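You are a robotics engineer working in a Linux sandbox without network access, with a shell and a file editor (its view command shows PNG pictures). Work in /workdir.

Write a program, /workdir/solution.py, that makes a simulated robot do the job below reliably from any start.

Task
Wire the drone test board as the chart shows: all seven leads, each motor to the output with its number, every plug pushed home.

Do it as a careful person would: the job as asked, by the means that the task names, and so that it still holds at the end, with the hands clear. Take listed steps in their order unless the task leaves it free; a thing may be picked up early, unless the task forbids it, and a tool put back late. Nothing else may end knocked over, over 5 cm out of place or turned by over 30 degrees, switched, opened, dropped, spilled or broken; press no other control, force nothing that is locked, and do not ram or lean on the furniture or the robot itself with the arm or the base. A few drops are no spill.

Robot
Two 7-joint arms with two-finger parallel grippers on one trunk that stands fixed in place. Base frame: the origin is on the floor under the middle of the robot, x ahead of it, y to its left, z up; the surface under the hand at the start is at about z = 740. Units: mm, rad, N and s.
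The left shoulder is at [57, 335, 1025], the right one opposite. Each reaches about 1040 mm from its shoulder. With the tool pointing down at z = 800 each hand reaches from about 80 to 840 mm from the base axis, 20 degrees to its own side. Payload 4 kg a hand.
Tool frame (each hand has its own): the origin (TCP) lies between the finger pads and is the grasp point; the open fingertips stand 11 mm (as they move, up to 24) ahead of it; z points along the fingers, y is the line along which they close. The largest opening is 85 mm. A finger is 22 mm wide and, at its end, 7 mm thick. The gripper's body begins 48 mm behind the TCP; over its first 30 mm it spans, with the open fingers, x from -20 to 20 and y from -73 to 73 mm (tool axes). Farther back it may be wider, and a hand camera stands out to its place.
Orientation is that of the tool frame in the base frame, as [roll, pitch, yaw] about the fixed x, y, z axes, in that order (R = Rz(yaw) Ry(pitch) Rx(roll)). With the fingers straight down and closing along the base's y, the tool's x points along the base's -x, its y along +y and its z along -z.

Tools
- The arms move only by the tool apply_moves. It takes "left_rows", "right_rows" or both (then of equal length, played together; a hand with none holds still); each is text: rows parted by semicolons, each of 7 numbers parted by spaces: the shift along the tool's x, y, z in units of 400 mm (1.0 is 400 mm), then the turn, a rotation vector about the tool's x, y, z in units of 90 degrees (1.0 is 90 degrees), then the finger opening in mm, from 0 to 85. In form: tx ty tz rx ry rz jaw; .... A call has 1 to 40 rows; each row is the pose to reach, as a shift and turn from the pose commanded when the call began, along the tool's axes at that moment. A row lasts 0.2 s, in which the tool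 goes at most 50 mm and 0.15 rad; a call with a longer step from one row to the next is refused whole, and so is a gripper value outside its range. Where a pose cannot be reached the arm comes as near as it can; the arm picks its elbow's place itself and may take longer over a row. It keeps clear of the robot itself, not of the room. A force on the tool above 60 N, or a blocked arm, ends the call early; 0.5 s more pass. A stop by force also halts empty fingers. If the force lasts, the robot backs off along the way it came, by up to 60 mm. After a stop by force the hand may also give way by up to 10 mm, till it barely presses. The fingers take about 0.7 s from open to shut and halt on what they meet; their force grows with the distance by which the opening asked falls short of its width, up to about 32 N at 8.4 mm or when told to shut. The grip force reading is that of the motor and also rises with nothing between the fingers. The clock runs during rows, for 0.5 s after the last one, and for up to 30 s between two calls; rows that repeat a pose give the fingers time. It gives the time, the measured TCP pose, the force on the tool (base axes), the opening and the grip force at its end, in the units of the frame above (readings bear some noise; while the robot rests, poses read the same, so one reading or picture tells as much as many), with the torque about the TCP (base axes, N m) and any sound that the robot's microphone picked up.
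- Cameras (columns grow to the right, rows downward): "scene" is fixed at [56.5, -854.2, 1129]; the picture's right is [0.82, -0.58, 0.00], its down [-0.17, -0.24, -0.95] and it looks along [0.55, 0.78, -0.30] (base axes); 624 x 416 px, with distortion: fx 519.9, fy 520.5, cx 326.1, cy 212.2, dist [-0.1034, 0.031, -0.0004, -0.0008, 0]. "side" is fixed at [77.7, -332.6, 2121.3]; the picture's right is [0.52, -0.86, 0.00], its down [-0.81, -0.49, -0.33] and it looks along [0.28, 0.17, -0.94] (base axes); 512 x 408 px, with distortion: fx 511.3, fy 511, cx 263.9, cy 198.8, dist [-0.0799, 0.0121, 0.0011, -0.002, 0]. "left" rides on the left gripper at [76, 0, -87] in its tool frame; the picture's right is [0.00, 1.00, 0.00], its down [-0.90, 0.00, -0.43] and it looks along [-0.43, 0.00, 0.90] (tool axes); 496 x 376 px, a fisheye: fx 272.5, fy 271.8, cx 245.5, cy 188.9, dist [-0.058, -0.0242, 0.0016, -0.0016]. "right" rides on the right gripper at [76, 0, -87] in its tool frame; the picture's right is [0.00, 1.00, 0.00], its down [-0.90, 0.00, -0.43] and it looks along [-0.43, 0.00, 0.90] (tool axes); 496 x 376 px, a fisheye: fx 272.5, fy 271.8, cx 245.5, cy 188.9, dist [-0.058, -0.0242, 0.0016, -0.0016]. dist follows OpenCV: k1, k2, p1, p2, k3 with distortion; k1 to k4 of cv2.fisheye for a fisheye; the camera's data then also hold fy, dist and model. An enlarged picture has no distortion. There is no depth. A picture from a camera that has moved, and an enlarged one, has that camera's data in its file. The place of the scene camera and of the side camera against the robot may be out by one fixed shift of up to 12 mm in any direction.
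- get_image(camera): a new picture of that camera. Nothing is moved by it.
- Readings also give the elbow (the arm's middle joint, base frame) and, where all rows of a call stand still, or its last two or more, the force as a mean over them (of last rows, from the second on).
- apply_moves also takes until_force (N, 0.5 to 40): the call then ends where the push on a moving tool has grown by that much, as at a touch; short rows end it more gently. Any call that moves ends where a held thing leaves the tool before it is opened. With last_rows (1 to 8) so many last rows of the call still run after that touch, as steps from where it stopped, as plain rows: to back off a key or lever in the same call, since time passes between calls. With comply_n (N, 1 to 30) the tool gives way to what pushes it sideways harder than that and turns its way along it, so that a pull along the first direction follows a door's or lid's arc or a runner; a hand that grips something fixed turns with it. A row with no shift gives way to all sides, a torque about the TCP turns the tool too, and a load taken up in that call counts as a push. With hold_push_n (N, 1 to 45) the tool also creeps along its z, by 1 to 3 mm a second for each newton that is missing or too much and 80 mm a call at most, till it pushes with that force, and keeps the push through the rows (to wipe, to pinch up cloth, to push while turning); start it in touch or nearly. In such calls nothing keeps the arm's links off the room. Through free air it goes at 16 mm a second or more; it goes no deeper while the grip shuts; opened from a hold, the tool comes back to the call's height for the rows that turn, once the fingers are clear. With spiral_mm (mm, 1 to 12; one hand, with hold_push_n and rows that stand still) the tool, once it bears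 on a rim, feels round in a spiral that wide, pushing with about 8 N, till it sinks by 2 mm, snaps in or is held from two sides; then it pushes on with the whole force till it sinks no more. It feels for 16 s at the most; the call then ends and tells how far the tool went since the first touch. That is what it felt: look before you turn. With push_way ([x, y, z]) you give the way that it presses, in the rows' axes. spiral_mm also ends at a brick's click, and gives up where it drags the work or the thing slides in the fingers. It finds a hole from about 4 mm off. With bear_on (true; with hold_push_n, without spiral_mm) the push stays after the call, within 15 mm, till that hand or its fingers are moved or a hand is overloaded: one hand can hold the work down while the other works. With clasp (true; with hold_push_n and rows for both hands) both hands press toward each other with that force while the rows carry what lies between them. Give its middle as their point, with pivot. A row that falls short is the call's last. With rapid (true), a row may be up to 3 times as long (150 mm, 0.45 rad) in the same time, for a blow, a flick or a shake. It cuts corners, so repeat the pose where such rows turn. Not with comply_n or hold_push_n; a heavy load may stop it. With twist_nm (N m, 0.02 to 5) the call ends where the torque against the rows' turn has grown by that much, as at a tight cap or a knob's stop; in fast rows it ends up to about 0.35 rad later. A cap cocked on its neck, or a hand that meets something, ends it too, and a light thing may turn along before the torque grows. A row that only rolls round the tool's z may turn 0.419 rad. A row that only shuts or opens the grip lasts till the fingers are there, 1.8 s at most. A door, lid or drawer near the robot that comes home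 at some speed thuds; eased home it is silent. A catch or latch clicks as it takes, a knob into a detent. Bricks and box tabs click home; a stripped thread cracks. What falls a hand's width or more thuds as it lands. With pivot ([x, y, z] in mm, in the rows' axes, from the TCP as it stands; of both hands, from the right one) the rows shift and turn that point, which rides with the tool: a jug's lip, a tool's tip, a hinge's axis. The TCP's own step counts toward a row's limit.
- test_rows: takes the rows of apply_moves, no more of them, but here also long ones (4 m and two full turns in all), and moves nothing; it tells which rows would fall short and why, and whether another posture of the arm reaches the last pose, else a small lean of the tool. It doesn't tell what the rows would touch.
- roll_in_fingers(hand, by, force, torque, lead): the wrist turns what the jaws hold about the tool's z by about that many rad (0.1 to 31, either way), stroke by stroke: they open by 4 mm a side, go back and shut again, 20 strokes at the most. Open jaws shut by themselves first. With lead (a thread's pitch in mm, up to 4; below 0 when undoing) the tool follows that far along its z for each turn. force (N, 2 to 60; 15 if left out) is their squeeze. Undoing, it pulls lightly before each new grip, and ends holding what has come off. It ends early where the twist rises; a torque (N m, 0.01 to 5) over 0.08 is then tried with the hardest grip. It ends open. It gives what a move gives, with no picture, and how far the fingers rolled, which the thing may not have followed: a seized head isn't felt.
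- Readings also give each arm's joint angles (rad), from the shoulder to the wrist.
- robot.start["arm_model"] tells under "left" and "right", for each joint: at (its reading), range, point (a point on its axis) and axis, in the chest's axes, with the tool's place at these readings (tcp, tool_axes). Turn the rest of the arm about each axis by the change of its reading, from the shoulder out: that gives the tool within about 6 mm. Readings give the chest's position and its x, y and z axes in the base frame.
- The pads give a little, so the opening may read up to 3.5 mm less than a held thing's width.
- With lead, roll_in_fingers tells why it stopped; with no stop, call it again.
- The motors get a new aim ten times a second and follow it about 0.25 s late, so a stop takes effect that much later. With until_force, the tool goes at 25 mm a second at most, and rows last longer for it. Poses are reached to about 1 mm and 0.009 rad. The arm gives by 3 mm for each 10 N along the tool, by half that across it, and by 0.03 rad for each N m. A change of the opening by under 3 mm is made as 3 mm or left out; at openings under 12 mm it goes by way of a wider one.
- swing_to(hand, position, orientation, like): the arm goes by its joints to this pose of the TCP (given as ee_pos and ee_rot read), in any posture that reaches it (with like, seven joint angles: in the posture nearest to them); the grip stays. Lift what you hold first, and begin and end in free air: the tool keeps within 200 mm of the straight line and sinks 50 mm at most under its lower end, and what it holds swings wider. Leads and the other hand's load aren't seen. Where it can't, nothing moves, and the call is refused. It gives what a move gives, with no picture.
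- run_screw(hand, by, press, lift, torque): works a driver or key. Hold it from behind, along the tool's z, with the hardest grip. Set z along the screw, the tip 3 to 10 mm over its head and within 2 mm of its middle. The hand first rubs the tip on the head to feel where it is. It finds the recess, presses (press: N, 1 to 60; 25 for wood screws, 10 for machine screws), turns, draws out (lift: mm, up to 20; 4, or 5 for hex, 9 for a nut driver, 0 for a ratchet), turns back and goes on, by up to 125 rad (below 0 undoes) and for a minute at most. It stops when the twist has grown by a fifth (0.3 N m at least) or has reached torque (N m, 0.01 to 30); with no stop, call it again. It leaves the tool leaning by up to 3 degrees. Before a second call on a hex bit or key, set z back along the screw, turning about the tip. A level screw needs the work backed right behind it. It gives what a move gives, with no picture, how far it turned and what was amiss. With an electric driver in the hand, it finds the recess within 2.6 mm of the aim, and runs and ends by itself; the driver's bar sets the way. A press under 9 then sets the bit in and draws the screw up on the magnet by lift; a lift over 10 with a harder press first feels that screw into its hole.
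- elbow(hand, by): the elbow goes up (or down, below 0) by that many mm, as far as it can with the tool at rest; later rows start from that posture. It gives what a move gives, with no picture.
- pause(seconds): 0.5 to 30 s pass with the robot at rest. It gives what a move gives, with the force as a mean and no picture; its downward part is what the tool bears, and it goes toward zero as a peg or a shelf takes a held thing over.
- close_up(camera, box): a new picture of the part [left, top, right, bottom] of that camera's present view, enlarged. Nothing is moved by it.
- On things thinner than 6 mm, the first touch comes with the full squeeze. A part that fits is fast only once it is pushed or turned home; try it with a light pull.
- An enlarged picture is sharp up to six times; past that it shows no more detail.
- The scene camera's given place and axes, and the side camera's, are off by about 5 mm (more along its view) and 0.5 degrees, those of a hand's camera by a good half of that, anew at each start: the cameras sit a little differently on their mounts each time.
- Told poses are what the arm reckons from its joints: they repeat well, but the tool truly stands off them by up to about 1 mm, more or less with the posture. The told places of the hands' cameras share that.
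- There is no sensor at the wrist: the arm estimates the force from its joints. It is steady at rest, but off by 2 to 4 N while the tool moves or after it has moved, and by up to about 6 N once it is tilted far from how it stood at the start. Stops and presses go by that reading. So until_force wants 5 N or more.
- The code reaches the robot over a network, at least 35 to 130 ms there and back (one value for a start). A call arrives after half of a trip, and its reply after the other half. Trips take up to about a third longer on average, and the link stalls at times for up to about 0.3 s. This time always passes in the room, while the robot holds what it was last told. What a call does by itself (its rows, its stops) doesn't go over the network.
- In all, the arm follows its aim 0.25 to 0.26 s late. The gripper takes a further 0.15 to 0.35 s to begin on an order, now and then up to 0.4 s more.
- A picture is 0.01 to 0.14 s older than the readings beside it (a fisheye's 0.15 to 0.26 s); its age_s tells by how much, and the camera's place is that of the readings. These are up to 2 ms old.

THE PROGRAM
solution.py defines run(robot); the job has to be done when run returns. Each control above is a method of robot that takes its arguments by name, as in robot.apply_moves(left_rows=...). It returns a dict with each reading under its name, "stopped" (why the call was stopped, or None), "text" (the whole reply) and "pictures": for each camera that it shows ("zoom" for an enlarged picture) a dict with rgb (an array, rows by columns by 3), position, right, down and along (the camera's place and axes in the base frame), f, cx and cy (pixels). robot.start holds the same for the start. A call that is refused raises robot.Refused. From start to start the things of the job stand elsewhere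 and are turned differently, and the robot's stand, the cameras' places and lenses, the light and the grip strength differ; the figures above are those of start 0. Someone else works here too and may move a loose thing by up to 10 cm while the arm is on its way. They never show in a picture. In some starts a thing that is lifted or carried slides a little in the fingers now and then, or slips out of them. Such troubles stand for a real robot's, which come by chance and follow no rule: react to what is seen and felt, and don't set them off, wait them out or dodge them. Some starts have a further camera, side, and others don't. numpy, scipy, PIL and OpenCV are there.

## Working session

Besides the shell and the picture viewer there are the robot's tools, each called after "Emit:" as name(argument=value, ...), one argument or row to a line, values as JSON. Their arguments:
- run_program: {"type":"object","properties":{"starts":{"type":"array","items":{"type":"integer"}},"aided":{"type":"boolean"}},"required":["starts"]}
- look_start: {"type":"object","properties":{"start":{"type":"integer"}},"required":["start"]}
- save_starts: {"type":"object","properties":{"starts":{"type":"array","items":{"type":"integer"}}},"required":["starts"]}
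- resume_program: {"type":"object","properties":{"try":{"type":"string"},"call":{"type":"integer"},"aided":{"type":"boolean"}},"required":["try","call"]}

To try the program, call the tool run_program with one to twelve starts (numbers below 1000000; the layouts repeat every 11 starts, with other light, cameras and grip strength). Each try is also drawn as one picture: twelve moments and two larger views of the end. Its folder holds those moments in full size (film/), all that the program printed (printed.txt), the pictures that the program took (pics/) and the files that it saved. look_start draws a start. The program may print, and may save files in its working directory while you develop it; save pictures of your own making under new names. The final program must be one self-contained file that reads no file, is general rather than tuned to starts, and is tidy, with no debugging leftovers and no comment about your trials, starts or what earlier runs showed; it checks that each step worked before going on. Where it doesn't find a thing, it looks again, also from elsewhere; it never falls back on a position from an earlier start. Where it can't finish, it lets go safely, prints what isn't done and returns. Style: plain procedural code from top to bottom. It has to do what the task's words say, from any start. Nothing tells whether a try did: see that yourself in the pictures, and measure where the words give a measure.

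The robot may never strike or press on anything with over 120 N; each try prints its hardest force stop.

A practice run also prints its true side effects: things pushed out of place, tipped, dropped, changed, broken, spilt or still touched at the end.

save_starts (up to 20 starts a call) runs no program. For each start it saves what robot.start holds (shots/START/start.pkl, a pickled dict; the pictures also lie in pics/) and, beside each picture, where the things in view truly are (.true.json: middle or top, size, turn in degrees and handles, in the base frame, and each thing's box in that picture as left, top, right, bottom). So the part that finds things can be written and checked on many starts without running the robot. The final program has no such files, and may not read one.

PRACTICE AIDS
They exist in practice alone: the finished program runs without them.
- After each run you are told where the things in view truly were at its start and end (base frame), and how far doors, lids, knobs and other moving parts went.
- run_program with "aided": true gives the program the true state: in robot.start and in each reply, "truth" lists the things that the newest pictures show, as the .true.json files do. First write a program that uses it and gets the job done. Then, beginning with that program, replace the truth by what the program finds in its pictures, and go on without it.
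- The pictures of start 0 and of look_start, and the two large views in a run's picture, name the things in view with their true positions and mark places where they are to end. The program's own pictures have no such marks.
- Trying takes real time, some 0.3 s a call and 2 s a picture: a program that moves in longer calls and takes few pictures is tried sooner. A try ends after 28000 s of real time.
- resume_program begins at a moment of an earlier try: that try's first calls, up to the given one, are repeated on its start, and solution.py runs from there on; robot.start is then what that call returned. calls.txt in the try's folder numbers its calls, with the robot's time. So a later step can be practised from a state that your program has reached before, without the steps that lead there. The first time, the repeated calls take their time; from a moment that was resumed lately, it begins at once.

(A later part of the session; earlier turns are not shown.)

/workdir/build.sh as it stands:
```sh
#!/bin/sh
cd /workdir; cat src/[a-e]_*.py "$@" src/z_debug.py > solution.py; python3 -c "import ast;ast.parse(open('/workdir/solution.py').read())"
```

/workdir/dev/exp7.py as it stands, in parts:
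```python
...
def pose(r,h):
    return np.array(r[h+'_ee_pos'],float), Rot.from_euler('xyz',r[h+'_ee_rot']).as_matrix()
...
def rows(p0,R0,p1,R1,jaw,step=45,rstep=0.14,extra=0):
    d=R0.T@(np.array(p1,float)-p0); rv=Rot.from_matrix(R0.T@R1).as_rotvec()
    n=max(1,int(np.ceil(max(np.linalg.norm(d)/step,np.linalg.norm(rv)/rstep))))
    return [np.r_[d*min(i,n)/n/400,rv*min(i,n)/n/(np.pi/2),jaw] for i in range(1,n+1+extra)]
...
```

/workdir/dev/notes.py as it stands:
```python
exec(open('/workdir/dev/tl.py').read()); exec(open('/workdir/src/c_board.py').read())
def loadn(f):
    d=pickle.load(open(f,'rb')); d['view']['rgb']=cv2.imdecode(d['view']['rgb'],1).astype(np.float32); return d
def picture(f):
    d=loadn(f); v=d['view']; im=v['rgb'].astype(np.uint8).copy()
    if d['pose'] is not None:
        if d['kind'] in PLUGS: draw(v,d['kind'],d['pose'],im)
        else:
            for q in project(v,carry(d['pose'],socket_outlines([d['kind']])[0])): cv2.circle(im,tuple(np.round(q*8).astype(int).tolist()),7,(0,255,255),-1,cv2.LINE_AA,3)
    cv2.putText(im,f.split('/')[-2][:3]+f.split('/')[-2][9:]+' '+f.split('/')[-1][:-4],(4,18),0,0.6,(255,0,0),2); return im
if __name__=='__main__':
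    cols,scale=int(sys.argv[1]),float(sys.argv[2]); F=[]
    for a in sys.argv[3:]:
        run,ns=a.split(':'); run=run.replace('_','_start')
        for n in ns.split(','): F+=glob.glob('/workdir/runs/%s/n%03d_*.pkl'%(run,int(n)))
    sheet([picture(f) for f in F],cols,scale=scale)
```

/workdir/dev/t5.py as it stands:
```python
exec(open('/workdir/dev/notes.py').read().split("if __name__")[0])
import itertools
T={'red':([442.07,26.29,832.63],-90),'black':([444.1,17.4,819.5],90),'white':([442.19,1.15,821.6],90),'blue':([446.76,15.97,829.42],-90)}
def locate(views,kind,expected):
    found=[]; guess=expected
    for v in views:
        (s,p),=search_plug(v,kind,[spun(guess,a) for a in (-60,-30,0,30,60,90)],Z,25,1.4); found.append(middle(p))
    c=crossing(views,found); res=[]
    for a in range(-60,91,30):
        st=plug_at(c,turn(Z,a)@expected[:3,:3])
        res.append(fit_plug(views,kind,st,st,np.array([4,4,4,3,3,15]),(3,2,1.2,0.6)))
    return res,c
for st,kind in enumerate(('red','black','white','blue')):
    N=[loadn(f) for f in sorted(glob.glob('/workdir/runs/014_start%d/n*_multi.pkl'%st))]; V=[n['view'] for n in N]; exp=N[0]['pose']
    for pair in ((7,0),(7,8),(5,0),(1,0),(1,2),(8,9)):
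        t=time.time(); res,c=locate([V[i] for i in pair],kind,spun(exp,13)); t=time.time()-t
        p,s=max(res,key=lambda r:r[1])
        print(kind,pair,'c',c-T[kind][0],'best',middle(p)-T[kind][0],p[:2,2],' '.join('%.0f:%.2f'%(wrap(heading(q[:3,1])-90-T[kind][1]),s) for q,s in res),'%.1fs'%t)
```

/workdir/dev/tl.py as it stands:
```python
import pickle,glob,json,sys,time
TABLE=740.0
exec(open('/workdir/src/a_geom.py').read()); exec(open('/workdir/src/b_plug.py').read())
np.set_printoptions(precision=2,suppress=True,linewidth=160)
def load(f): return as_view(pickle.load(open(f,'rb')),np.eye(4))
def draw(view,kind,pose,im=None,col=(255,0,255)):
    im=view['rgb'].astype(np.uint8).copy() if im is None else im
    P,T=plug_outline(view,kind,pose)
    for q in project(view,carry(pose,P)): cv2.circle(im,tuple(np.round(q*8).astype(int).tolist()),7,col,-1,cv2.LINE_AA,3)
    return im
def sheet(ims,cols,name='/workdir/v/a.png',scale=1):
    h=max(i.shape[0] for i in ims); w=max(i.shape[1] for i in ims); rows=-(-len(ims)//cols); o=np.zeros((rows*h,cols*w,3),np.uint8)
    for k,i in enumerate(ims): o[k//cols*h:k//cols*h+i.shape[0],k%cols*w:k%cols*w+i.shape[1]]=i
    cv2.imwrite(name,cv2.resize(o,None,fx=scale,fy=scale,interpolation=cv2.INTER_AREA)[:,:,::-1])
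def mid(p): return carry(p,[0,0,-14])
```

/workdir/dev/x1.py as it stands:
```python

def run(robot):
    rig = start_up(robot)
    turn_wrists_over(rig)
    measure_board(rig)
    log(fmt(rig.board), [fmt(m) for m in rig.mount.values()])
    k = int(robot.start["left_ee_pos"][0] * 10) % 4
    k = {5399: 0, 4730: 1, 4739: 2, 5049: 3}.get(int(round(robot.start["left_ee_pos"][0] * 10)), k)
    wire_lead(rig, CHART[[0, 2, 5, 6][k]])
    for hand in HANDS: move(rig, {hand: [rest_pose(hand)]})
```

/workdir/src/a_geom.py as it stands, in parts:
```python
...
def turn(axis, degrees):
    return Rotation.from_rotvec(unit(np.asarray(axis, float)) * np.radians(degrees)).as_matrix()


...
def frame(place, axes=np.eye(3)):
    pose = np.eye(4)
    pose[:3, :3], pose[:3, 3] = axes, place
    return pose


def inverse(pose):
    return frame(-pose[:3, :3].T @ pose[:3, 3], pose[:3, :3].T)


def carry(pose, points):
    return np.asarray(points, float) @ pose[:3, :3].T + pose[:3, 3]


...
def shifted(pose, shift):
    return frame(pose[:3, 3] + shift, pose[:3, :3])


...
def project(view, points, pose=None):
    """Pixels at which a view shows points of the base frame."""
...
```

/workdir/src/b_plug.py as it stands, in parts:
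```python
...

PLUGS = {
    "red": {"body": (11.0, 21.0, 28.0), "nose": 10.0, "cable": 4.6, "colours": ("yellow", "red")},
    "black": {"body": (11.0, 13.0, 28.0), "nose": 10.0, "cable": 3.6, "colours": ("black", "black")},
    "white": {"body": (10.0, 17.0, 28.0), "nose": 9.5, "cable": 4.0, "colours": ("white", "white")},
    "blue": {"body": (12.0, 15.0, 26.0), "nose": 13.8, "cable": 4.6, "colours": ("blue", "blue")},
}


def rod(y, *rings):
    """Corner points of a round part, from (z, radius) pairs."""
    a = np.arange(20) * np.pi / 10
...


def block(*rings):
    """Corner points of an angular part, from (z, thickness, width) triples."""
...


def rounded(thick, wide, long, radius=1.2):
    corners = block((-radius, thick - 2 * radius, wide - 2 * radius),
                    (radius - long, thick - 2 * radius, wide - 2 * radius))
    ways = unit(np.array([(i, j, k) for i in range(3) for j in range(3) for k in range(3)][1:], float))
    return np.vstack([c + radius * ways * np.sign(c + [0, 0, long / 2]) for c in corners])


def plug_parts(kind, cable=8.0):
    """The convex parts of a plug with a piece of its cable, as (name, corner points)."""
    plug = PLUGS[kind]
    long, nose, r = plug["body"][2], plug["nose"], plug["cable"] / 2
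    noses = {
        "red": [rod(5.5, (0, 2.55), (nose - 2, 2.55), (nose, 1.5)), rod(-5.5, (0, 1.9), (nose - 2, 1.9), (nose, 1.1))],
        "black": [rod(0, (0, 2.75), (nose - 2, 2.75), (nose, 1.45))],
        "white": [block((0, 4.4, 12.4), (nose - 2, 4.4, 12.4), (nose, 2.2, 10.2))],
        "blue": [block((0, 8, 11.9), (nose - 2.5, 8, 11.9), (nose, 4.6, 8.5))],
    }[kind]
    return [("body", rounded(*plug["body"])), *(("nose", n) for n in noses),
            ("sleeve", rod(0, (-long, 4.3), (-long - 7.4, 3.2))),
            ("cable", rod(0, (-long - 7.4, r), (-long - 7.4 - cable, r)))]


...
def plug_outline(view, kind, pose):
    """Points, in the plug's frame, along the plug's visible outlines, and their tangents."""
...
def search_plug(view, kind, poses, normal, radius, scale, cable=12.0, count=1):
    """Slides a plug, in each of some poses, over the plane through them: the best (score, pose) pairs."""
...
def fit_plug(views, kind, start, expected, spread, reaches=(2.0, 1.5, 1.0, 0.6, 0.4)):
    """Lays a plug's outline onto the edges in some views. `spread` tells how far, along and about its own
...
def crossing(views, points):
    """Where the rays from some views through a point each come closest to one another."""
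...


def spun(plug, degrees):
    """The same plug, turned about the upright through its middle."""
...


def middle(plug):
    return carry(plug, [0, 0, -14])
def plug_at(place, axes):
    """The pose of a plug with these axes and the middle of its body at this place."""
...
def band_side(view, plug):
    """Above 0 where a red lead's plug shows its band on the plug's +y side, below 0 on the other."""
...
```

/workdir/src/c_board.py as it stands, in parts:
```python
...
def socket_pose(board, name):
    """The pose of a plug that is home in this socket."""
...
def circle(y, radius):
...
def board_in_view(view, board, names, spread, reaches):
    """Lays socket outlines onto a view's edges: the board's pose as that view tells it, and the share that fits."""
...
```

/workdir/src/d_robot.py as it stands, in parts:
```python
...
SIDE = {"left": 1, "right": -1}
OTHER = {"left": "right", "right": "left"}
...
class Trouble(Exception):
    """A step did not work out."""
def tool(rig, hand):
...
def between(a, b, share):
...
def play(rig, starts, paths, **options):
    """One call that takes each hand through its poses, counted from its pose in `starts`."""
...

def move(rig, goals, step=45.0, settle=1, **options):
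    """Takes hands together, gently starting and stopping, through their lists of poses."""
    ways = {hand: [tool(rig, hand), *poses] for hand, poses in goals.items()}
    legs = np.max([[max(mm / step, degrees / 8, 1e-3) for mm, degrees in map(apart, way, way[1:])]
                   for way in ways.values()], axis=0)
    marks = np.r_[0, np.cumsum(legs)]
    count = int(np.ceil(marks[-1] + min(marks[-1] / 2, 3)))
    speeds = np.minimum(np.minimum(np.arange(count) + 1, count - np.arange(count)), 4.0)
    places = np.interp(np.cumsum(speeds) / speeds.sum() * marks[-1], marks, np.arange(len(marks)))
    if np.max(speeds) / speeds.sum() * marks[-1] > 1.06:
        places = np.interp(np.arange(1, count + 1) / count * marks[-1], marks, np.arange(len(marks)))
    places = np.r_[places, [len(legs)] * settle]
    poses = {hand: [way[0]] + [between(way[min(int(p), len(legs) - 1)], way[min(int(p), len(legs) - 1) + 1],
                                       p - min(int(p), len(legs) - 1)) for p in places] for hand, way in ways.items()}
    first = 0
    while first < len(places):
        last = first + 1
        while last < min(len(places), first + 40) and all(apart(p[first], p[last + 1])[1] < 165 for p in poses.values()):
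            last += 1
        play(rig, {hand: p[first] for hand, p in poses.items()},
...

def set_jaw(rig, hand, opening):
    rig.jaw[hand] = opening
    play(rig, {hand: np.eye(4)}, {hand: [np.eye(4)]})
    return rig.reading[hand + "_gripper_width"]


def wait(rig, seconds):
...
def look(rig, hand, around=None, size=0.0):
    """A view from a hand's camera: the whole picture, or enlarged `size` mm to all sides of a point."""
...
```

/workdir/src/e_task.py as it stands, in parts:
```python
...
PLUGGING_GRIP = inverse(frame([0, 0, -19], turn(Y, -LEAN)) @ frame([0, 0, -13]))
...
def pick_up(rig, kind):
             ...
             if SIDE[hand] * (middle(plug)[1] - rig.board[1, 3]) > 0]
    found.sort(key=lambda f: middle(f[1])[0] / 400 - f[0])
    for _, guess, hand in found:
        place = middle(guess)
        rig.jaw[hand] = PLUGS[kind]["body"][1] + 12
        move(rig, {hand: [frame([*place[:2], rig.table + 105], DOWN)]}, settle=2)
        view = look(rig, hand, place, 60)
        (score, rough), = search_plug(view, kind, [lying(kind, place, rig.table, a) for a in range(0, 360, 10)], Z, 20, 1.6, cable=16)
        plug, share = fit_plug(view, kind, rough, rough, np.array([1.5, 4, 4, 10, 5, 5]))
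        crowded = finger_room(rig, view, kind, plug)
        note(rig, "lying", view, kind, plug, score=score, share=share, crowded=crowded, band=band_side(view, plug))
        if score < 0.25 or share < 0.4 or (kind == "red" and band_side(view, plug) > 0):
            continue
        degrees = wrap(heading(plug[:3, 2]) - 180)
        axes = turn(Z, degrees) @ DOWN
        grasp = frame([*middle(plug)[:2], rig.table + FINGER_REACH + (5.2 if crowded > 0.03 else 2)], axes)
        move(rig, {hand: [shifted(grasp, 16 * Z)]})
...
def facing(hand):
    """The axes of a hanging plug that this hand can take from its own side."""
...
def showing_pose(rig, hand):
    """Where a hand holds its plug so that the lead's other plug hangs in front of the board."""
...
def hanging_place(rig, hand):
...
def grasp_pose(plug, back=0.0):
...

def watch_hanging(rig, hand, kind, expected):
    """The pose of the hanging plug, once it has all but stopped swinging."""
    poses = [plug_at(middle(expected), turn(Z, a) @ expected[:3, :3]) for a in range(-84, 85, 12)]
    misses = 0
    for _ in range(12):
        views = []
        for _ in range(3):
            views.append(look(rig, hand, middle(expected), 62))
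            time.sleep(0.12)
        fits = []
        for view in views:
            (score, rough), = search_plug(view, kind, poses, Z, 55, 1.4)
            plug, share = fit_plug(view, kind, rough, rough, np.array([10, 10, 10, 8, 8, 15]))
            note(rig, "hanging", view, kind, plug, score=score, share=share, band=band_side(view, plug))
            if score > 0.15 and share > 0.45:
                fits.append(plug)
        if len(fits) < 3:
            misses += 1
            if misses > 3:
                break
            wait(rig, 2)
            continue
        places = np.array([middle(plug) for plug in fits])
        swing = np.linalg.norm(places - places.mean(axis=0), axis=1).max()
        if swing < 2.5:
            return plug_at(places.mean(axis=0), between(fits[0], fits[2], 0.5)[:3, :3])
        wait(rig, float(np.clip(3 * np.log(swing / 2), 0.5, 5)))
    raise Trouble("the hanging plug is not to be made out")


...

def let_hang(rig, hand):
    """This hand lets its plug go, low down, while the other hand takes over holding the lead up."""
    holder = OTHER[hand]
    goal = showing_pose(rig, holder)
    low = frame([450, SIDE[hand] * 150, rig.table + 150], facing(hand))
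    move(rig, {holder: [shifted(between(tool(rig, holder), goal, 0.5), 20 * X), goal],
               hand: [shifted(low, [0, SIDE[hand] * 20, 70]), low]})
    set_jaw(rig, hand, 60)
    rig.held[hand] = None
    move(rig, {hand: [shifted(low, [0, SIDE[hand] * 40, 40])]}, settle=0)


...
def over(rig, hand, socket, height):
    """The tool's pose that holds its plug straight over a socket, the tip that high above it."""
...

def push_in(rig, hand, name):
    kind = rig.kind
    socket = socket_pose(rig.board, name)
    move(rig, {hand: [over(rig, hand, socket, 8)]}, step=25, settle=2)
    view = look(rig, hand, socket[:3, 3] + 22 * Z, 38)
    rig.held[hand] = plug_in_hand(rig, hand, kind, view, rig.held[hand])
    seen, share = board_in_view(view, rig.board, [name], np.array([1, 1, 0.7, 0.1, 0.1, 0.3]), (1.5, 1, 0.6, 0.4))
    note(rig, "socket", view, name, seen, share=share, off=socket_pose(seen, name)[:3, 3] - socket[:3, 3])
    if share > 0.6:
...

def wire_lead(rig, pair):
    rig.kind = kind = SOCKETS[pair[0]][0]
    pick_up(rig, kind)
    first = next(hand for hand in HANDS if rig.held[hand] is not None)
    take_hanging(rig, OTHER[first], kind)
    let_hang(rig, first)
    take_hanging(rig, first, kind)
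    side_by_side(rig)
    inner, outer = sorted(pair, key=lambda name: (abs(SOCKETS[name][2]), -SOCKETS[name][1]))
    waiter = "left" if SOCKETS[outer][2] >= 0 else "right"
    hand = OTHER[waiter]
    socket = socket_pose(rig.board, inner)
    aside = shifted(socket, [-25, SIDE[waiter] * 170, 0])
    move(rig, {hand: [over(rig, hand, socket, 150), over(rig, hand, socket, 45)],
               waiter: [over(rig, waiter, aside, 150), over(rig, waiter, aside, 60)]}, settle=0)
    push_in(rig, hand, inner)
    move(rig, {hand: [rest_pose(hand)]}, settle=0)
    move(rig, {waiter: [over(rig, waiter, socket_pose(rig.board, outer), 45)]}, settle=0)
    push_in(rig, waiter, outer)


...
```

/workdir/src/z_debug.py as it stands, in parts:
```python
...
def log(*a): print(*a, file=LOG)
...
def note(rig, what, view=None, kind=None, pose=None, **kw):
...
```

```bash
cd /workdir && (RAD=2.0 python3 dev/dims2.py black | grep -v shifts > /tmp/a & RAD=2.5 python3 dev/dims2.py black | grep -v shifts > /tmp/b; wait; cat /tmp/a /tmp/b)
```

```text
black at [444.11  17.65 820.18] axis [-0.    0.04 -1.  ] yaw -269.8
  dims [10.53 12.82 27.66  5.47  5.5   9.67  1.98  1.4   4.42  3.12  7.41]
  share [0.92 0.88 0.8  0.81 0.8  0.94 0.93 0.92 0.95 0.94]
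black at [444.11  17.66 820.01] axis [-0.    0.04 -1.  ] yaw -269.9
  dims [10.95 12.93 28.02  5.47  5.5   9.55  2.01  1.44  4.41  3.09  7.28]
  share [0.94 0.86 0.8  0.9  0.85 0.96 0.96 0.93 0.97 0.93]
```

```bash
cd /workdir && python3 - <<'E'
s=open('src/b_plug.py').read()
a=s.index('PLUGS = {'); b=s.index('def rod')
s=s[:a]+'''PLUGS = {
    "red": {"body": (11.0, 21.0, 28.0), "round": 1.5, "nose": 10.0, "cable": 4.6, "colours": ("yellow", "red")},
    "black": {"body": (11.0, 13.0, 28.0), "round": 2.5, "nose": 10.0, "cable": 3.6, "colours": ("black", "black")},
    "white": {"body": (10.0, 17.0, 28.0), "round": 1.5, "nose": 12.0, "cable": 4.0, "colours": ("white", "white")},
    "blue": {"body": (12.0, 15.0, 26.0), "round": 1.6, "nose": 14.0, "cable": 4.6, "colours": ("blue", "blue")},
}


'''+s[b:]
s=s.replace("def rounded(thick, wide, long, radius=1.2):","def rounded(thick, wide, long, radius):")
s=s.replace('rounded(*plug["body"])','rounded(*plug["body"], plug["round"])')
s=s.replace('''[rod(5.5, (0, 2.55), (nose - 2, 2.55), (nose, 1.5)), rod(-5.5, (0, 1.9), (nose - 2, 1.9), (nose, 1.1))]''','''[rod(5.5, (0, 2.5), (nose - 2.3, 2.5), (nose, 1.3)), rod(-5.5, (0, 1.9), (nose - 2.3, 1.9), (nose, 0.9))]''')
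s=s.replace('''[rod(0, (0, 2.75), (nose - 2, 2.75), (nose, 1.45))]''','''[rod(0, (0, 2.75), (nose - 2.5, 2.75), (nose, 1.0))]''')
s=s.replace('''[block((0, 4.4, 12.4), (nose - 2, 4.4, 12.4), (nose, 2.2, 10.2))]''','''[block((0, 4.4, 12.1), (nose - 2.8, 4.4, 12.1), (nose, 2.0, 9.7))]''')
s=s.replace('''[block((0, 8, 11.9), (nose - 2.5, 8, 11.9), (nose, 4.6, 8.5))]''','''[block((0, 7.9, 11.8), (nose - 3, 7.9, 11.8), (nose, 4.7, 8.6))]''')
open('src/b_plug.py','w').write(s)
E
sed -i "s/\[444.1,17.4,819.5\]/[444.1,17.66,820.0]/; s/829.42/829.26/; s/821.6\]/821.47]/; s/832.63/832.46/" dev/t5.py; python3 dev/t5.py
```

```text
red (7, 0) c [-0.61  2.07  1.88] best [-0.06  0.42  0.19] [-0.    0.01] -46:0.44 -0:0.94 -0:0.94 45:0.52 46:0.52 109:0.31 0.5s
red (7, 8) c [-0.61 -0.22  0.13] best [-0.32  0.11 -0.26] [-0.    0.01] -46:0.51 -0:0.96 -0:0.96 44:0.43 45:0.45 134:0.51 0.6s
red (5, 0) c [ 1.47 -1.37 -0.98] best [0.63 0.09 0.13] [-0.    0.02] -45:0.47 -0:0.92 -0:0.92 46:0.51 47:0.50 105:0.32 0.5s
red (1, 0) c [0.26 0.59 0.66] best [0.12 0.57 0.53] [-0.    0.02] -57:0.38 0:0.89 0:0.89 47:0.42 55:0.41 110:0.35 0.6s
red (1, 2) c [-0.    0.78  1.15] best [0.42 0.44 0.54] [-0.    0.02] -58:0.31 0:0.92 0:0.93 42:0.33 52:0.36 120:0.31 0.7s
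red (8, 9) c [0.16 1.14 1.08] best [-0.29  0.32 -0.16] [-0.    0.02] -51:0.40 0:0.92 0:0.92 46:0.34 70:0.35 129:0.39 0.6s
black (7, 0) c [-0.47 -0.01  2.71] best [ 0.03  0.45 -0.27] [-0.    0.04] -72:0.78 -0:0.92 -0:0.92 -0:0.92 83:0.40 108:0.78 0.5s
black (7, 8) c [-0.28  3.39 -1.92] best [-0.08  0.61 -0.27] [-0.    0.04] -0:0.93 -0:0.92 -0:0.92 71:0.79 71:0.78 106:0.47 0.5s
black (5, 0) c [0.1  0.84 2.39] best [ 0.16  0.75 -0.35] [-0.    0.04] -72:0.77 -0:0.93 -0:0.93 -0:0.93 71:0.53 108:0.77 0.4s
black (1, 0) c [-0.31  2.44 -2.47] best [ 0.39  0.49 -0.64] [0.   0.04] -50:0.56 1:0.91 1:0.91 18:0.47 107:0.76 108:0.76 0.5s
black (1, 2) c [-0.19  2.6  -7.86] best [-0.82 -0.11 -3.09] [-0.03  0.02] -37:0.25 -36:0.29 4:0.37 40:0.20 67:0.30 105:0.25 0.8s
black (8, 9) c [ 0.84  1.79 -4.36] best [-0.09  0.42 -0.05] [-0.01  0.05] -8:0.62 -0:0.94 0:0.94 39:0.49 73:0.79 73:0.79 0.6s
white (7, 0) c [ 0.8   3.52 -0.9 ] best [-0.09 -0.4   0.19] [-0.    0.03] -48:0.58 -0:0.85 -0:0.85 5:0.69 58:0.39 131:0.59 0.7s
white (7, 8) c [ 1.31 -1.44 -1.27] best [ 0.22 -1.03  0.21] [-0.    0.03] -6:0.61 0:0.85 0:0.85 51:0.61 51:0.58 92:0.30 0.7s
white (5, 0) c [-0.46 -0.1   2.06] best [-0.1   0.04  0.11] [-0.    0.03] -51:0.57 -0:0.83 0:0.82 0:0.82 53:0.37 128:0.58 0.6s
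white (1, 0) c [-1.04  0.61  1.16] best [-0.24  0.09  0.25] [-0.    0.03] -53:0.51 -0:0.84 -0:0.84 46:0.35 81:0.27 127:0.51 0.6s
white (1, 2) c [ 2.57  2.66 -1.11] best [-0.02  0.38  0.43] [0.   0.03] -21:0.29 -0:0.86 -0:0.87 28:0.30 73:0.39 73:0.38 0.7s
white (8, 9) c [ 1.66 -2.77 -1.7 ] best [ 0.8  -1.7  -0.51] [0.   0.02] -15:0.29 -1:0.58 -1:0.60 54:0.47 52:0.58 105:0.36 0.8s
blue (7, 0) c [-0.33 -0.26  0.67] best [ 0.22 -0.93 -0.81] [ 0.   -0.01] -0:0.87 -0:0.87 -0:0.87 70:0.62 70:0.63 107:0.33 0.6s
blue (7, 8) c [-0.17  0.16 -0.14] best [-0.24 -0.09 -0.65] [ 0.   -0.01] -71:0.64 -0:0.87 -0:0.88 0:0.87 77:0.40 109:0.63 0.5s
blue (5, 0) c [ 0.42 -1.65 -0.4 ] best [ 0.41 -1.35 -0.92] [ 0.   -0.01] -1:0.85 -1:0.85 -1:0.85 72:0.61 72:0.62 101:0.40 0.5s
blue (1, 0) c [-0.62  0.16  0.66] best [ 0.81 -1.17 -0.68] [ 0.   -0.01] -40:0.32 -0:0.91 -0:0.92 52:0.54 72:0.67 72:0.67 0.6s
blue (1, 2) c [-1.05  0.46  0.67] best [ 0.62 -0.47 -0.51] [ 0.01 -0.01] -57:0.37 -0:0.93 -0:0.94 49:0.40 71:0.45 72:0.45 0.6s
blue (8, 9) c [-0.29  0.25 -0.87] best [-0.46 -0.07 -0.32] [ 0. -0.] -50:0.43 -0:0.93 -0:0.93 17:0.46 107:0.67 107:0.68 0.6s
```

```bash
cd /workdir && cat > dev/t6.py <<'E'
exec(open('/workdir/dev/notes.py').read().split("if __name__")[0])
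ims=[]
def crop(v,kind,p,z=3):
    im=cv2.resize(v['rgb'].astype(np.uint8),None,fx=z,fy=z,interpolation=cv2.INTER_CUBIC); q=project(v,carry(p,plug_outline(v,kind,p)[0])); c=project(v,carry(p,[0,0,0]))
    for a in q: cv2.circle(im,tuple(np.round((a*z+(z-1)/2)*8).astype(int).tolist()),7,(255,0,255),-1,cv2.LINE_AA,3)
    return cv2.getRectSubPix(im,(360,400),(float(z*c[0]),float(z*c[1])))
for st,kind in enumerate(('red','black','white','blue')):
    n=loadn('/workdir/runs/014_start%d/n001_lying.pkl'%st); v=n['view']; p,s=fit_plug([v],kind,n['pose'],n['pose'],np.array([1.5,4,4,10,5,5])); print(kind,s,middle(p)); ims.append(crop(v,kind,p,4))
T={'red':([442.07,26.29,832.46],-90),'black':([444.1,17.66,820],90),'white':([442.19,1.15,821.47],90),'blue':([446.76,15.97,829.26],-90)}
for st,kind in enumerate(('red','black','white','blue')):
    N=[loadn(f) for f in sorted(glob.glob('/workdir/runs/014_start%d/n*_multi.pkl'%st))]; V=[n['view'] for n in N]; e=plug_at(T[kind][0],N[0]['pose'][:3,:3])
    p,s=fit_plug([V[2]],kind,e,e,np.array([1,1,1,3,3,3])); ims.append(crop(V[2],kind,p))
sheet(ims,4)
E
python3 dev/t6.py
```

```text
red 0.6895034909248352 [ 415.43 -280.98  745.59]
black 0.849651575088501 [538.13 317.34 742.91]
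white 0.7758390307426453 [440.34 335.04 745.57]
blue 0.8608559966087341 [ 540.51 -416.88  744.87]
```

View /workdir/v/a.png

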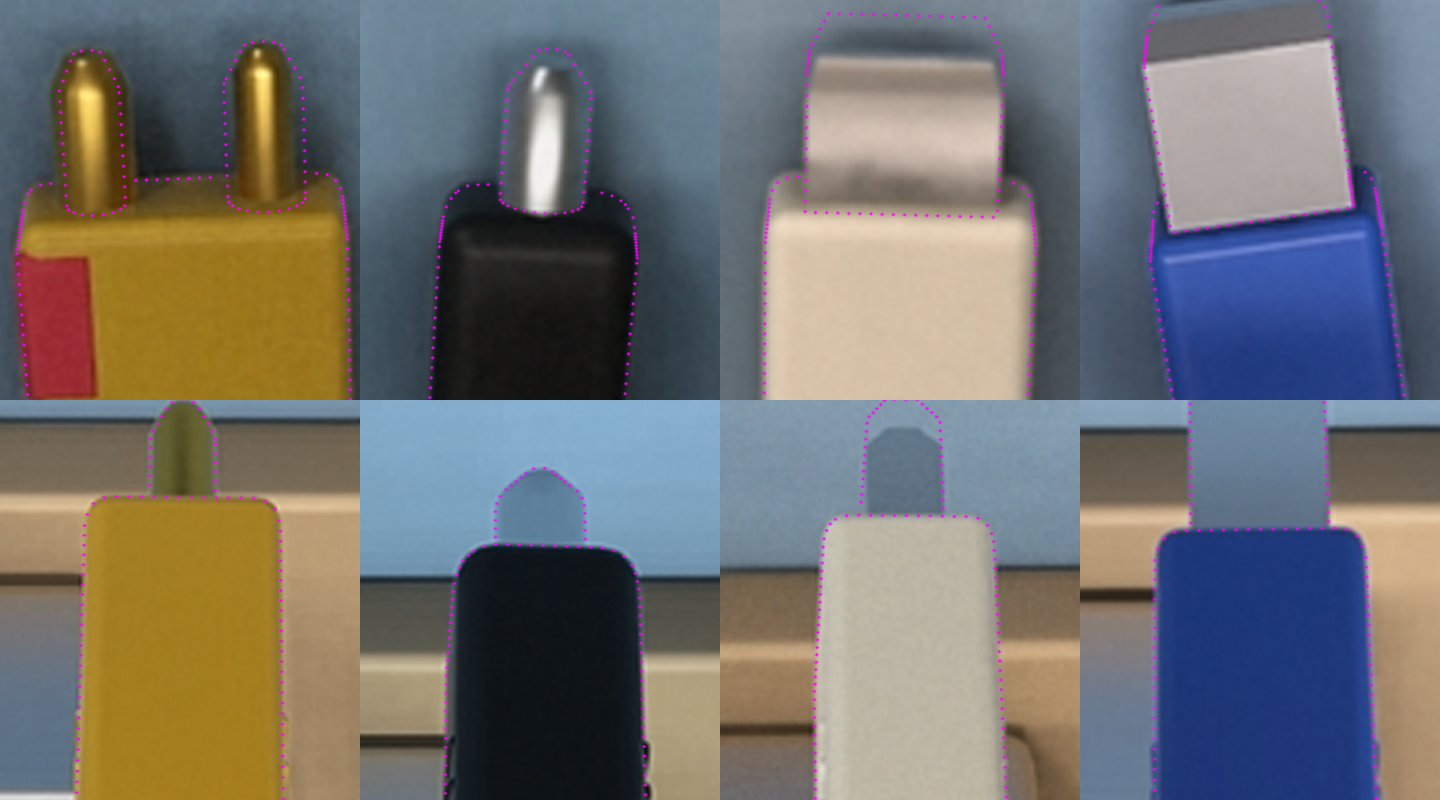

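```bash
cd /workdir && python3 - <<'E'
s=open('src/b_plug.py').read()
s=s.replace('"round": 2.5, "nose": 10.0','"round": 2.5, "nose": 9.5').replace('"nose": 12.0','"nose": 9.0').replace('"nose": 14.0','"nose": 13.5').replace('"round": 1.5, "nose": 10.0','"round": 1.5, "nose": 9.7')
s=s.replace('''[rod(5.5, (0, 2.5), (nose - 2.3, 2.5), (nose, 1.3)), rod(-5.5, (0, 1.9), (nose - 2.3, 1.9), (nose, 0.9))]''','''[rod(5.5, (0, 2.5), (nose - 2, 2.5), (nose, 1.4)), rod(-5.5, (0, 1.9), (nose - 2, 1.9), (nose, 1.0))]''')
s=s.replace('''(nose - 2.5, 2.75), (nose, 1.0))]''','''(nose - 2, 2.75), (nose, 1.4))]''')
s=s.replace('''[block((0, 4.4, 12.1), (nose - 2.8, 4.4, 12.1), (nose, 2.0, 9.7))]''','''[block((0, 4.3, 12.1), (nose - 1.7, 4.3, 12.1), (nose, 2.4, 10.2))]''')
s=s.replace('''[block((0, 7.9, 11.8), (nose - 3, 7.9, 11.8), (nose, 4.7, 8.6))]''','''[block((0, 7.9, 11.8), (nose - 2.3, 7.9, 11.8), (nose, 4.4, 9.4))]''')
s=s.replace('"body": (12.0, 15.0, 26.0), "round": 1.6','"body": (11.9, 14.85, 25.9), "round": 1.5')
open('src/b_plug.py','w').write(s)
E
python3 dev/t5.py | grep -v '^red' | cut -c1-140; sed -n 1,200p runs/013_start0/log.txt | tail -28 | cut -c1-250
```

```text
black (7, 0) c [-0.47 -0.01  2.71] best [ 0.03  0.46 -0.29] [-0.    0.04] -72:0.78 -0:0.92 -0:0.92 -0:0.92 82:0.41 108:0.78 0.5s
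black (7, 8) c [-0.28  3.39 -1.92] best [-0.08  0.61 -0.27] [-0.    0.04] -0:0.92 -0:0.92 -0:0.92 71:0.78 71:0.79 107:0.47 0.5s
black (5, 0) c [0.1  0.84 2.39] best [ 0.16  0.75 -0.35] [-0.    0.04] -72:0.76 -0:0.93 -0:0.93 -0:0.93 71:0.52 108:0.77 0.5s
black (1, 0) c [-0.31  2.44 -2.47] best [ 0.39  0.49 -0.64] [0.   0.04] -50:0.55 1:0.91 1:0.91 24:0.41 107:0.77 108:0.77 0.6s
black (1, 2) c [-0.19  2.6  -7.86] best [-0.79 -0.1  -3.21] [-0.03  0.02] -37:0.25 -36:0.29 4:0.38 40:0.20 67:0.30 105:0.25 0.9s
black (8, 9) c [ 0.84  1.79 -4.36] best [-0.09  0.42 -0.05] [-0.01  0.05] -9:0.60 -0:0.94 0:0.94 39:0.49 73:0.79 73:0.80 0.7s
white (7, 0) c [ 0.8   3.52 -0.9 ] best [-0.09 -0.46  0.24] [-0.    0.03] -48:0.57 -0:0.98 -0:0.98 2:0.86 58:0.36 132:0.58 0.7s
white (7, 8) c [ 1.31 -1.44 -1.27] best [ 0.24 -1.07  0.24] [-0.    0.03] 0:0.97 0:0.96 0:0.96 51:0.61 51:0.59 92:0.32 0.6s
white (5, 0) c [-0.46 -0.1   2.06] best [-0.11  0.03  0.15] [-0.    0.03] -50:0.59 -0:0.96 -0:0.96 0:0.96 49:0.46 130:0.59 0.6s
white (1, 0) c [-1.04  0.61  1.16] best [-0.25  0.11  0.25] [-0.    0.03] -51:0.48 -0:0.98 -0:0.98 45:0.27 67:0.42 130:0.47 0.6s
white (1, 2) c [ 2.57  2.66 -1.11] best [0.03 0.41 0.37] [0.   0.03] -58:0.44 -0:0.97 -0:0.97 27:0.33 72:0.41 119:0.44 0.6s
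white (8, 9) c [ 1.66 -2.77 -1.7 ] best [ 0.5  -1.48  0.34] [-0.    0.03] -15:0.30 -0:0.92 -0:0.93 55:0.46 53:0.53 101:0.37 0.7s
blue (7, 0) c [-0.41 -0.05  0.26] best [ 0.08 -0.35 -0.31] [ 0.   -0.02] -0:0.87 -0:0.89 -0:0.89 70:0.62 70:0.62 107:0.35 0.6s
blue (7, 8) c [-0.26 -0.07  0.25] best [-0.1   0.51 -0.14] [-0.   -0.01] -71:0.63 -0:0.89 -0:0.89 -0:0.88 77:0.40 109:0.63 0.5s
blue (5, 0) c [ 0.6  -2.28 -1.78] best [ 0.26 -0.79 -0.27] [ 0.   -0.01] -0:0.89 -0:0.90 -0:0.90 71:0.60 71:0.61 102:0.40 0.5s
blue (1, 0) c [-0.43  0.14  0.  ] best [ 0.47 -0.84 -0.27] [ 0.   -0.01] -19:0.42 -0:0.92 -0:0.92 51:0.53 73:0.66 73:0.66 0.6s
blue (1, 2) c [-1.05  0.46  0.67] best [ 0.22 -0.38 -0.17] [ 0.01 -0.01] -58:0.39 -0:0.91 -0:0.92 48:0.37 72:0.45 72:0.45 0.6s
blue (8, 9) c [-0.07  0.33 -0.17] best [-0.15  0.27  0.07] [ 0. -0.] -50:0.37 -0:0.95 -0:0.95 47:0.30 107:0.68 107:0.67 0.6s
  c74 t=127.5 apply  l [ 650.  -105.5  861.5] q=[ 1.2 -1.7 -1.1 -1.6] F=[-1.2, -1.4, -1.9] w=21.3 | r [ 626.  -275.7  875. ] q=[ 1.9 -1.8 -0.3 -1.3] F=[-0.4, 1.2, -0.1] w=21.3
  c75 t=129.1 apply  l [ 650.3 -104.7  824.5] q=[ 1.2 -1.6 -1.1 -1.6] F=[-1.3, -1.1, -1.0] w=21.3
n027 t=129.1 c=76 held red at [ 658.8 -104.4  809.5] axis [ 0.02  0.01 -1.  ] yaw 0 share=0.69 grip=[-0.2  0.1 -0.2 -0.7  1.8 -0.3]
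n028 t=129.1 c=76 socket OUT 1 share=0.93 off=[0.75 0.38 0.23]
  c77 t=130.6 apply  l [ 652.1 -104.8  817.3] q=[ 1.2 -1.7 -1.  -1.6] F=[-2.0, -1.0, -0.9] w=21.3
  c78 t=132.5 apply {'until_force': 7} l [ 651.8 -105.5  813.7] q=[ 1.2 -1.7 -1.  -1.6] F=[-1.5, -0.1, 0.6] w=21.3
     >> stopped in row 7 (left hand): the force on the tool changed by as much as was asked; the commanded pose now lies on the row's line, as far along as the tool got
t=132.5 c=78 touch gap=7.7
  c79 t=145.8 apply {'hold_push_n': 12, 'spiral_mm': 3} l [ 652.3 -105.5  811.3] q=[ 1.2 -1.7 -1.  -1.6] F=[-1.7, 0.2, -0.3] w=21.3
     >> the left tool went since the first touch: [0.5, 0.1, -2.6]
     >> stopped in row 3 (left hand): it sank and bears again, or is held from two sides; the commanded pose is now the measured one
t=145.8 c=79 spiral gap=5.2
  c80 t=148.0 apply {'hold_push_n': 32} l [ 654.2 -105.5  808.9] q=[ 1.2 -1.7 -1.  -1.6] F=[-18.9, 10.3, 27.4] w=21.3
t=148.0 c=80 pushed gap=2.84
Traceback (most recent call last):
  File "solution.py", line 855, in run
    try: real_run(Spy(robot))
         ~~~~~~~~^^^^^^^^^^^^
  File "solution.py", line 817, in run
    wire_lead(rig, CHART[[0, 2, 5, 6][k]])
    ~~~~~~~~~^^^^^^^^^^^^^^^^^^^^^^^^^^^^^
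  File "solution.py", line 788, in wire_lead
    push_in(rig, hand, inner)
    ~~~~~~~^^^^^^^^^^^^^^^^^^
  File "solution.py", line 765, in push_in
    raise Trouble("no click")
<run_path>.Trouble: no click
```

```bash
cd /workdir && python3 - <<'E'
s=open('src/d_robot.py').read()
a=s.index('def move('); b=s.index('    places = np.r_[places, [len(legs)] * settle]')
s=s[:a]+'''def move(rig, goals, step=45.0, settle=1, ease=3, **options):
    """Takes hands together through their lists of poses, speeding up and slowing down over `ease` rows."""
    ways = {hand: [tool(rig, hand), *poses] for hand, poses in goals.items()}
    legs = np.max([[max(mm / step, degrees / 8, 1e-3) for mm, degrees in map(apart, way, way[1:])]
                   for way in ways.values()], axis=0)
    marks = np.r_[0, np.cumsum(legs)]
    speeds = np.convolve(np.ones(int(np.ceil(marks[-1]))), np.ones(ease))
    places = np.interp(np.cumsum(speeds) / speeds.sum() * marks[-1], marks, np.arange(len(marks)))
'''+s[b:]
s=s.replace('''def set_jaw(''','''def inch(rig, hand, shift, spin=np.eye(3), rows=1):
    """Shifts the pose that a hand is told to hold by a little, and turns it about its held plug's tip."""
    at = tool(rig, hand)
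    tip = carry(at @ rig.held[hand], [0, 0, PLUGS[rig.kind]["nose"]])
    goal = frame(tip + shift, spin) @ frame(-tip) @ at
    play(rig, {hand: at}, {hand: [between(at, goal, (i + 1) / rows) for i in range(rows)]})


def set_jaw(''')
open('src/d_robot.py','w').write(s)

s=open('src/e_task.py').read()
s=s.replace("fit_plug(view, kind, rough, rough, np.array([1.5, 4, 4, 10, 5, 5]))","fit_plug([view], kind, rough, rough, [1.0, 4, 4, 10, 5, 5])")
a=s.index('def watch_hanging'); b=s.index('def let_hang')
s=s[:a]+'''def spot_hanging(view, expected, kind, radius):
    """The rough pose of a plug that hangs near an expected one, or None."""
    (score, rough), = search_plug(view, kind, [spun(expected, a) for a in range(-60, 91, 30)], Z, radius, 1.4)
    return plug_at(middle(rough), expected[:3, :3]) if score > 0.12 else None


def watch_hanging(rig, hand, expected):
    """Waits till the hanging plug has stopped swinging; gives a view of it and its rough pose."""
    seconds, misses = 4.0, 0
    for _ in range(10):
        wait(rig, seconds)
        views = []
        for _ in range(3):
            views.append(look(rig, hand, middle(expected), 66))
            time.sleep(0.2)
        spots = [spot_hanging(view, expected, rig.kind, 60) for view in views]
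        if any(spot is None for spot in spots):
            note(rig, "miss", views[0], rig.kind, expected)
            seconds, misses = 3.0, misses + 1
            if misses > 2:
                break
            continue
        swing = np.linalg.norm(np.ptp([middle(spot) for spot in spots], axis=0))
        note(rig, "hanging", views[2], rig.kind, spots[2], swing=swing)
        if swing < 2.5:
            return views[2], spots[2]
        seconds = float(np.clip(3 * np.log(swing / 1.5), 1, 8))
    raise Trouble("the hanging plug is not to be made out")


def measure_hanging(rig, hand, expected):
    """The pose of the hanging plug, from views from two sides and a closer one from where it is gripped."""
    kind = rig.kind
    view, rough = watch_hanging(rig, hand, expected)
    move(rig, {hand: [grasp_pose(spun(rough, SIDE[hand] * 28), 72)]}, settle=2)
    views = [view, look(rig, hand, middle(rough), 42)]
    second = spot_hanging(views[1], rough, kind, 20)
    centre = middle(rough) if second is None else crossing(views, [middle(rough), middle(second)])
    starts = [spun(plug_at(centre + lift * Z, rough[:3, :3]), a) for a in range(-60, 91, 30) for lift in (0, 3)]
    plug, share = max((fit_plug(views, kind, start, start, [4, 4, 4, 3, 3, 15], (3, 2, 1.2, 0.6)) for start in starts),
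                      key=lambda fit: fit[1])
    note(rig, "second", views[1], kind, plug, share=share, band=band_side(views[1], plug))
    move(rig, {hand: [grasp_pose(plug, 55)]}, settle=2)
    views.append(look(rig, hand, middle(plug), 34))
    plug, share = fit_plug(views, kind, plug, plug, [2, 2, 2, 2, 2, 6])
    note(rig, "closer", views[2], kind, plug, share=share)
    if share < 0.6:
        raise Trouble("the hanging plug's pose is not to be made out")
    return plug


def plug_in_hand(rig, hand, view):
    """Measures anew how a hand holds its plug, which may have slid between the pads."""
    at = view["told"] @ inverse(rig.seat[hand])
    starts = [at @ rig.held[hand] @ frame([0, 0, slide]) for slide in (0, 2.5, -2.5, 5, -5, 8, -8)]
    fits = [fit_plug([view], rig.kind, start, start, [0.7, 0.7, 1.5, 1, 1, 1], (1.5, 1, 0.6, 0.4)) for start in starts]
    plug, share = max(fits, key=lambda fit: fit[1] + 0.04 * (fit is fits[0]))
    note(rig, "held", view, rig.kind, plug, share=share, moved=inverse(at @ rig.held[hand]) @ plug, grip=inverse(at @ PLUGGING_GRIP) @ plug, all=np.array([f[1] for f in fits]))
    rig.held[hand] = inverse(at) @ plug


def take_hanging(rig, hand):
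    """This hand takes the plug that hangs from the other hand, in the plugging grip."""
    holder = OTHER[hand]
    expected = plug_at(hanging_place(rig, hand), facing(hand))
    rig.jaw[hand] = 60
    move(rig, {holder: [showing_pose(rig, holder)], hand: [grasp_pose(expected, 85)]}, step=35, ease=5)
    plug = measure_hanging(rig, hand, expected)
    move(rig, {hand: [grasp_pose(plug, 25), grasp_pose(plug)]}, step=20)
    grip = inverse(tool(rig, hand)) @ plug
    width = set_jaw(rig, hand, 0)
    if abs(width - PLUGS[rig.kind]["body"][1]) > 1.2:
        raise Trouble("the fingers missed the hanging plug")
    rig.held[hand] = plug_at(middle(grip) * [1, 0, 1], turn(Y, np.degrees(np.arctan2(grip[0, 2], grip[2, 2]))))
    plug_in_hand(rig, hand, look(rig, hand, middle(tool(rig, hand) @ grip), 30))


'''+s[b:]
a=s.index('def push_in'); b=s.index('def wire_lead')
s=s[:a]+'''def force(rig, hand):
    return np.array(rig.reading[hand + "_force"])


def push_in(rig, hand, name):
    kind = rig.kind
    nose = PLUGS[kind]["nose"]
    socket = socket_pose(rig.board, name)
    move(rig, {hand: [over(rig, hand, socket, 8)]}, step=25, settle=2)
    view = look(rig, hand, socket[:3, 3] + 22 * Z, 38)
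    plug_in_hand(rig, hand, view)
    seen, share = board_in_view(view, rig.board, [name], np.array([1, 1, 0.7, 0.1, 0.1, 0.3]), (1.5, 1, 0.6, 0.4))
    note(rig, "socket", view, name, seen, share=share, off=socket_pose(seen, name)[:3, 3] - socket[:3, 3])
    if share > 0.6:
        socket = socket_pose(seen, name)

    def tip():
        return carry(tool(rig, hand) @ rig.held[hand], [0, 0, nose]) - socket[:3, 3]

    move(rig, {hand: [over(rig, hand, socket, 1.5)]}, step=10)
    idle = force(rig, hand)
    inch(rig, hand, Z * 0.3 - tip())
    note(rig, "above", tip=tip())
    inch(rig, hand, -Z * 4 - tip(), rows=2)
    note(rig, "entered", tip=tip(), force=force(rig, hand) - idle)
    if tip()[2] > -2.8:
        at = tool(rig, hand)
        play(rig, {hand: at}, {hand: [at] * 3}, hold_push_n=12, spiral_mm=4, push_way=[float(v) for v in at[:3, :3].T @ -Z])
        note(rig, "spiral", tip=tip(), force=force(rig, hand) - idle)
    line, told = tip(), tip()
    for _ in range(20):
        push = force(rig, hand) - idle
        if push[2] > 38:
            break
        shift = (0.08 * push + 0.4 * (line - tip())) * [1, 1, 0] - 2 * Z
        inch(rig, hand, shift)
        told = told + shift
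        note(rig, "push", tip=tip(), told=told, force=force(rig, hand) - idle, torque=np.array(rig.reading[hand + "_wrist_torque"]))
        if "heard" in rig.reading["text"]:
            rig.seated.add(name)
            break
    inch(rig, hand, tip() - told, rows=2)
    note(rig, "eased", tip=tip(), force=force(rig, hand) - idle)
    if name not in rig.seated:
        raise Trouble("no click")
    set_jaw(rig, hand, PLUGS[kind]["body"][1] + 14)
    rig.held[hand] = None
    at = tool(rig, hand)
    move(rig, {hand: [at @ frame([0, 0, -45]), shifted(at @ frame([0, 0, -130]), 50 * Z)]}, settle=0)


'''+s[b:]
s=s.replace("take_hanging(rig, OTHER[first], kind)","take_hanging(rig, OTHER[first])").replace("take_hanging(rig, first, kind)","take_hanging(rig, first)")
open('src/e_task.py','w').write(s)
E
./build.sh dev/x1.py
```

```text
(no output)
```

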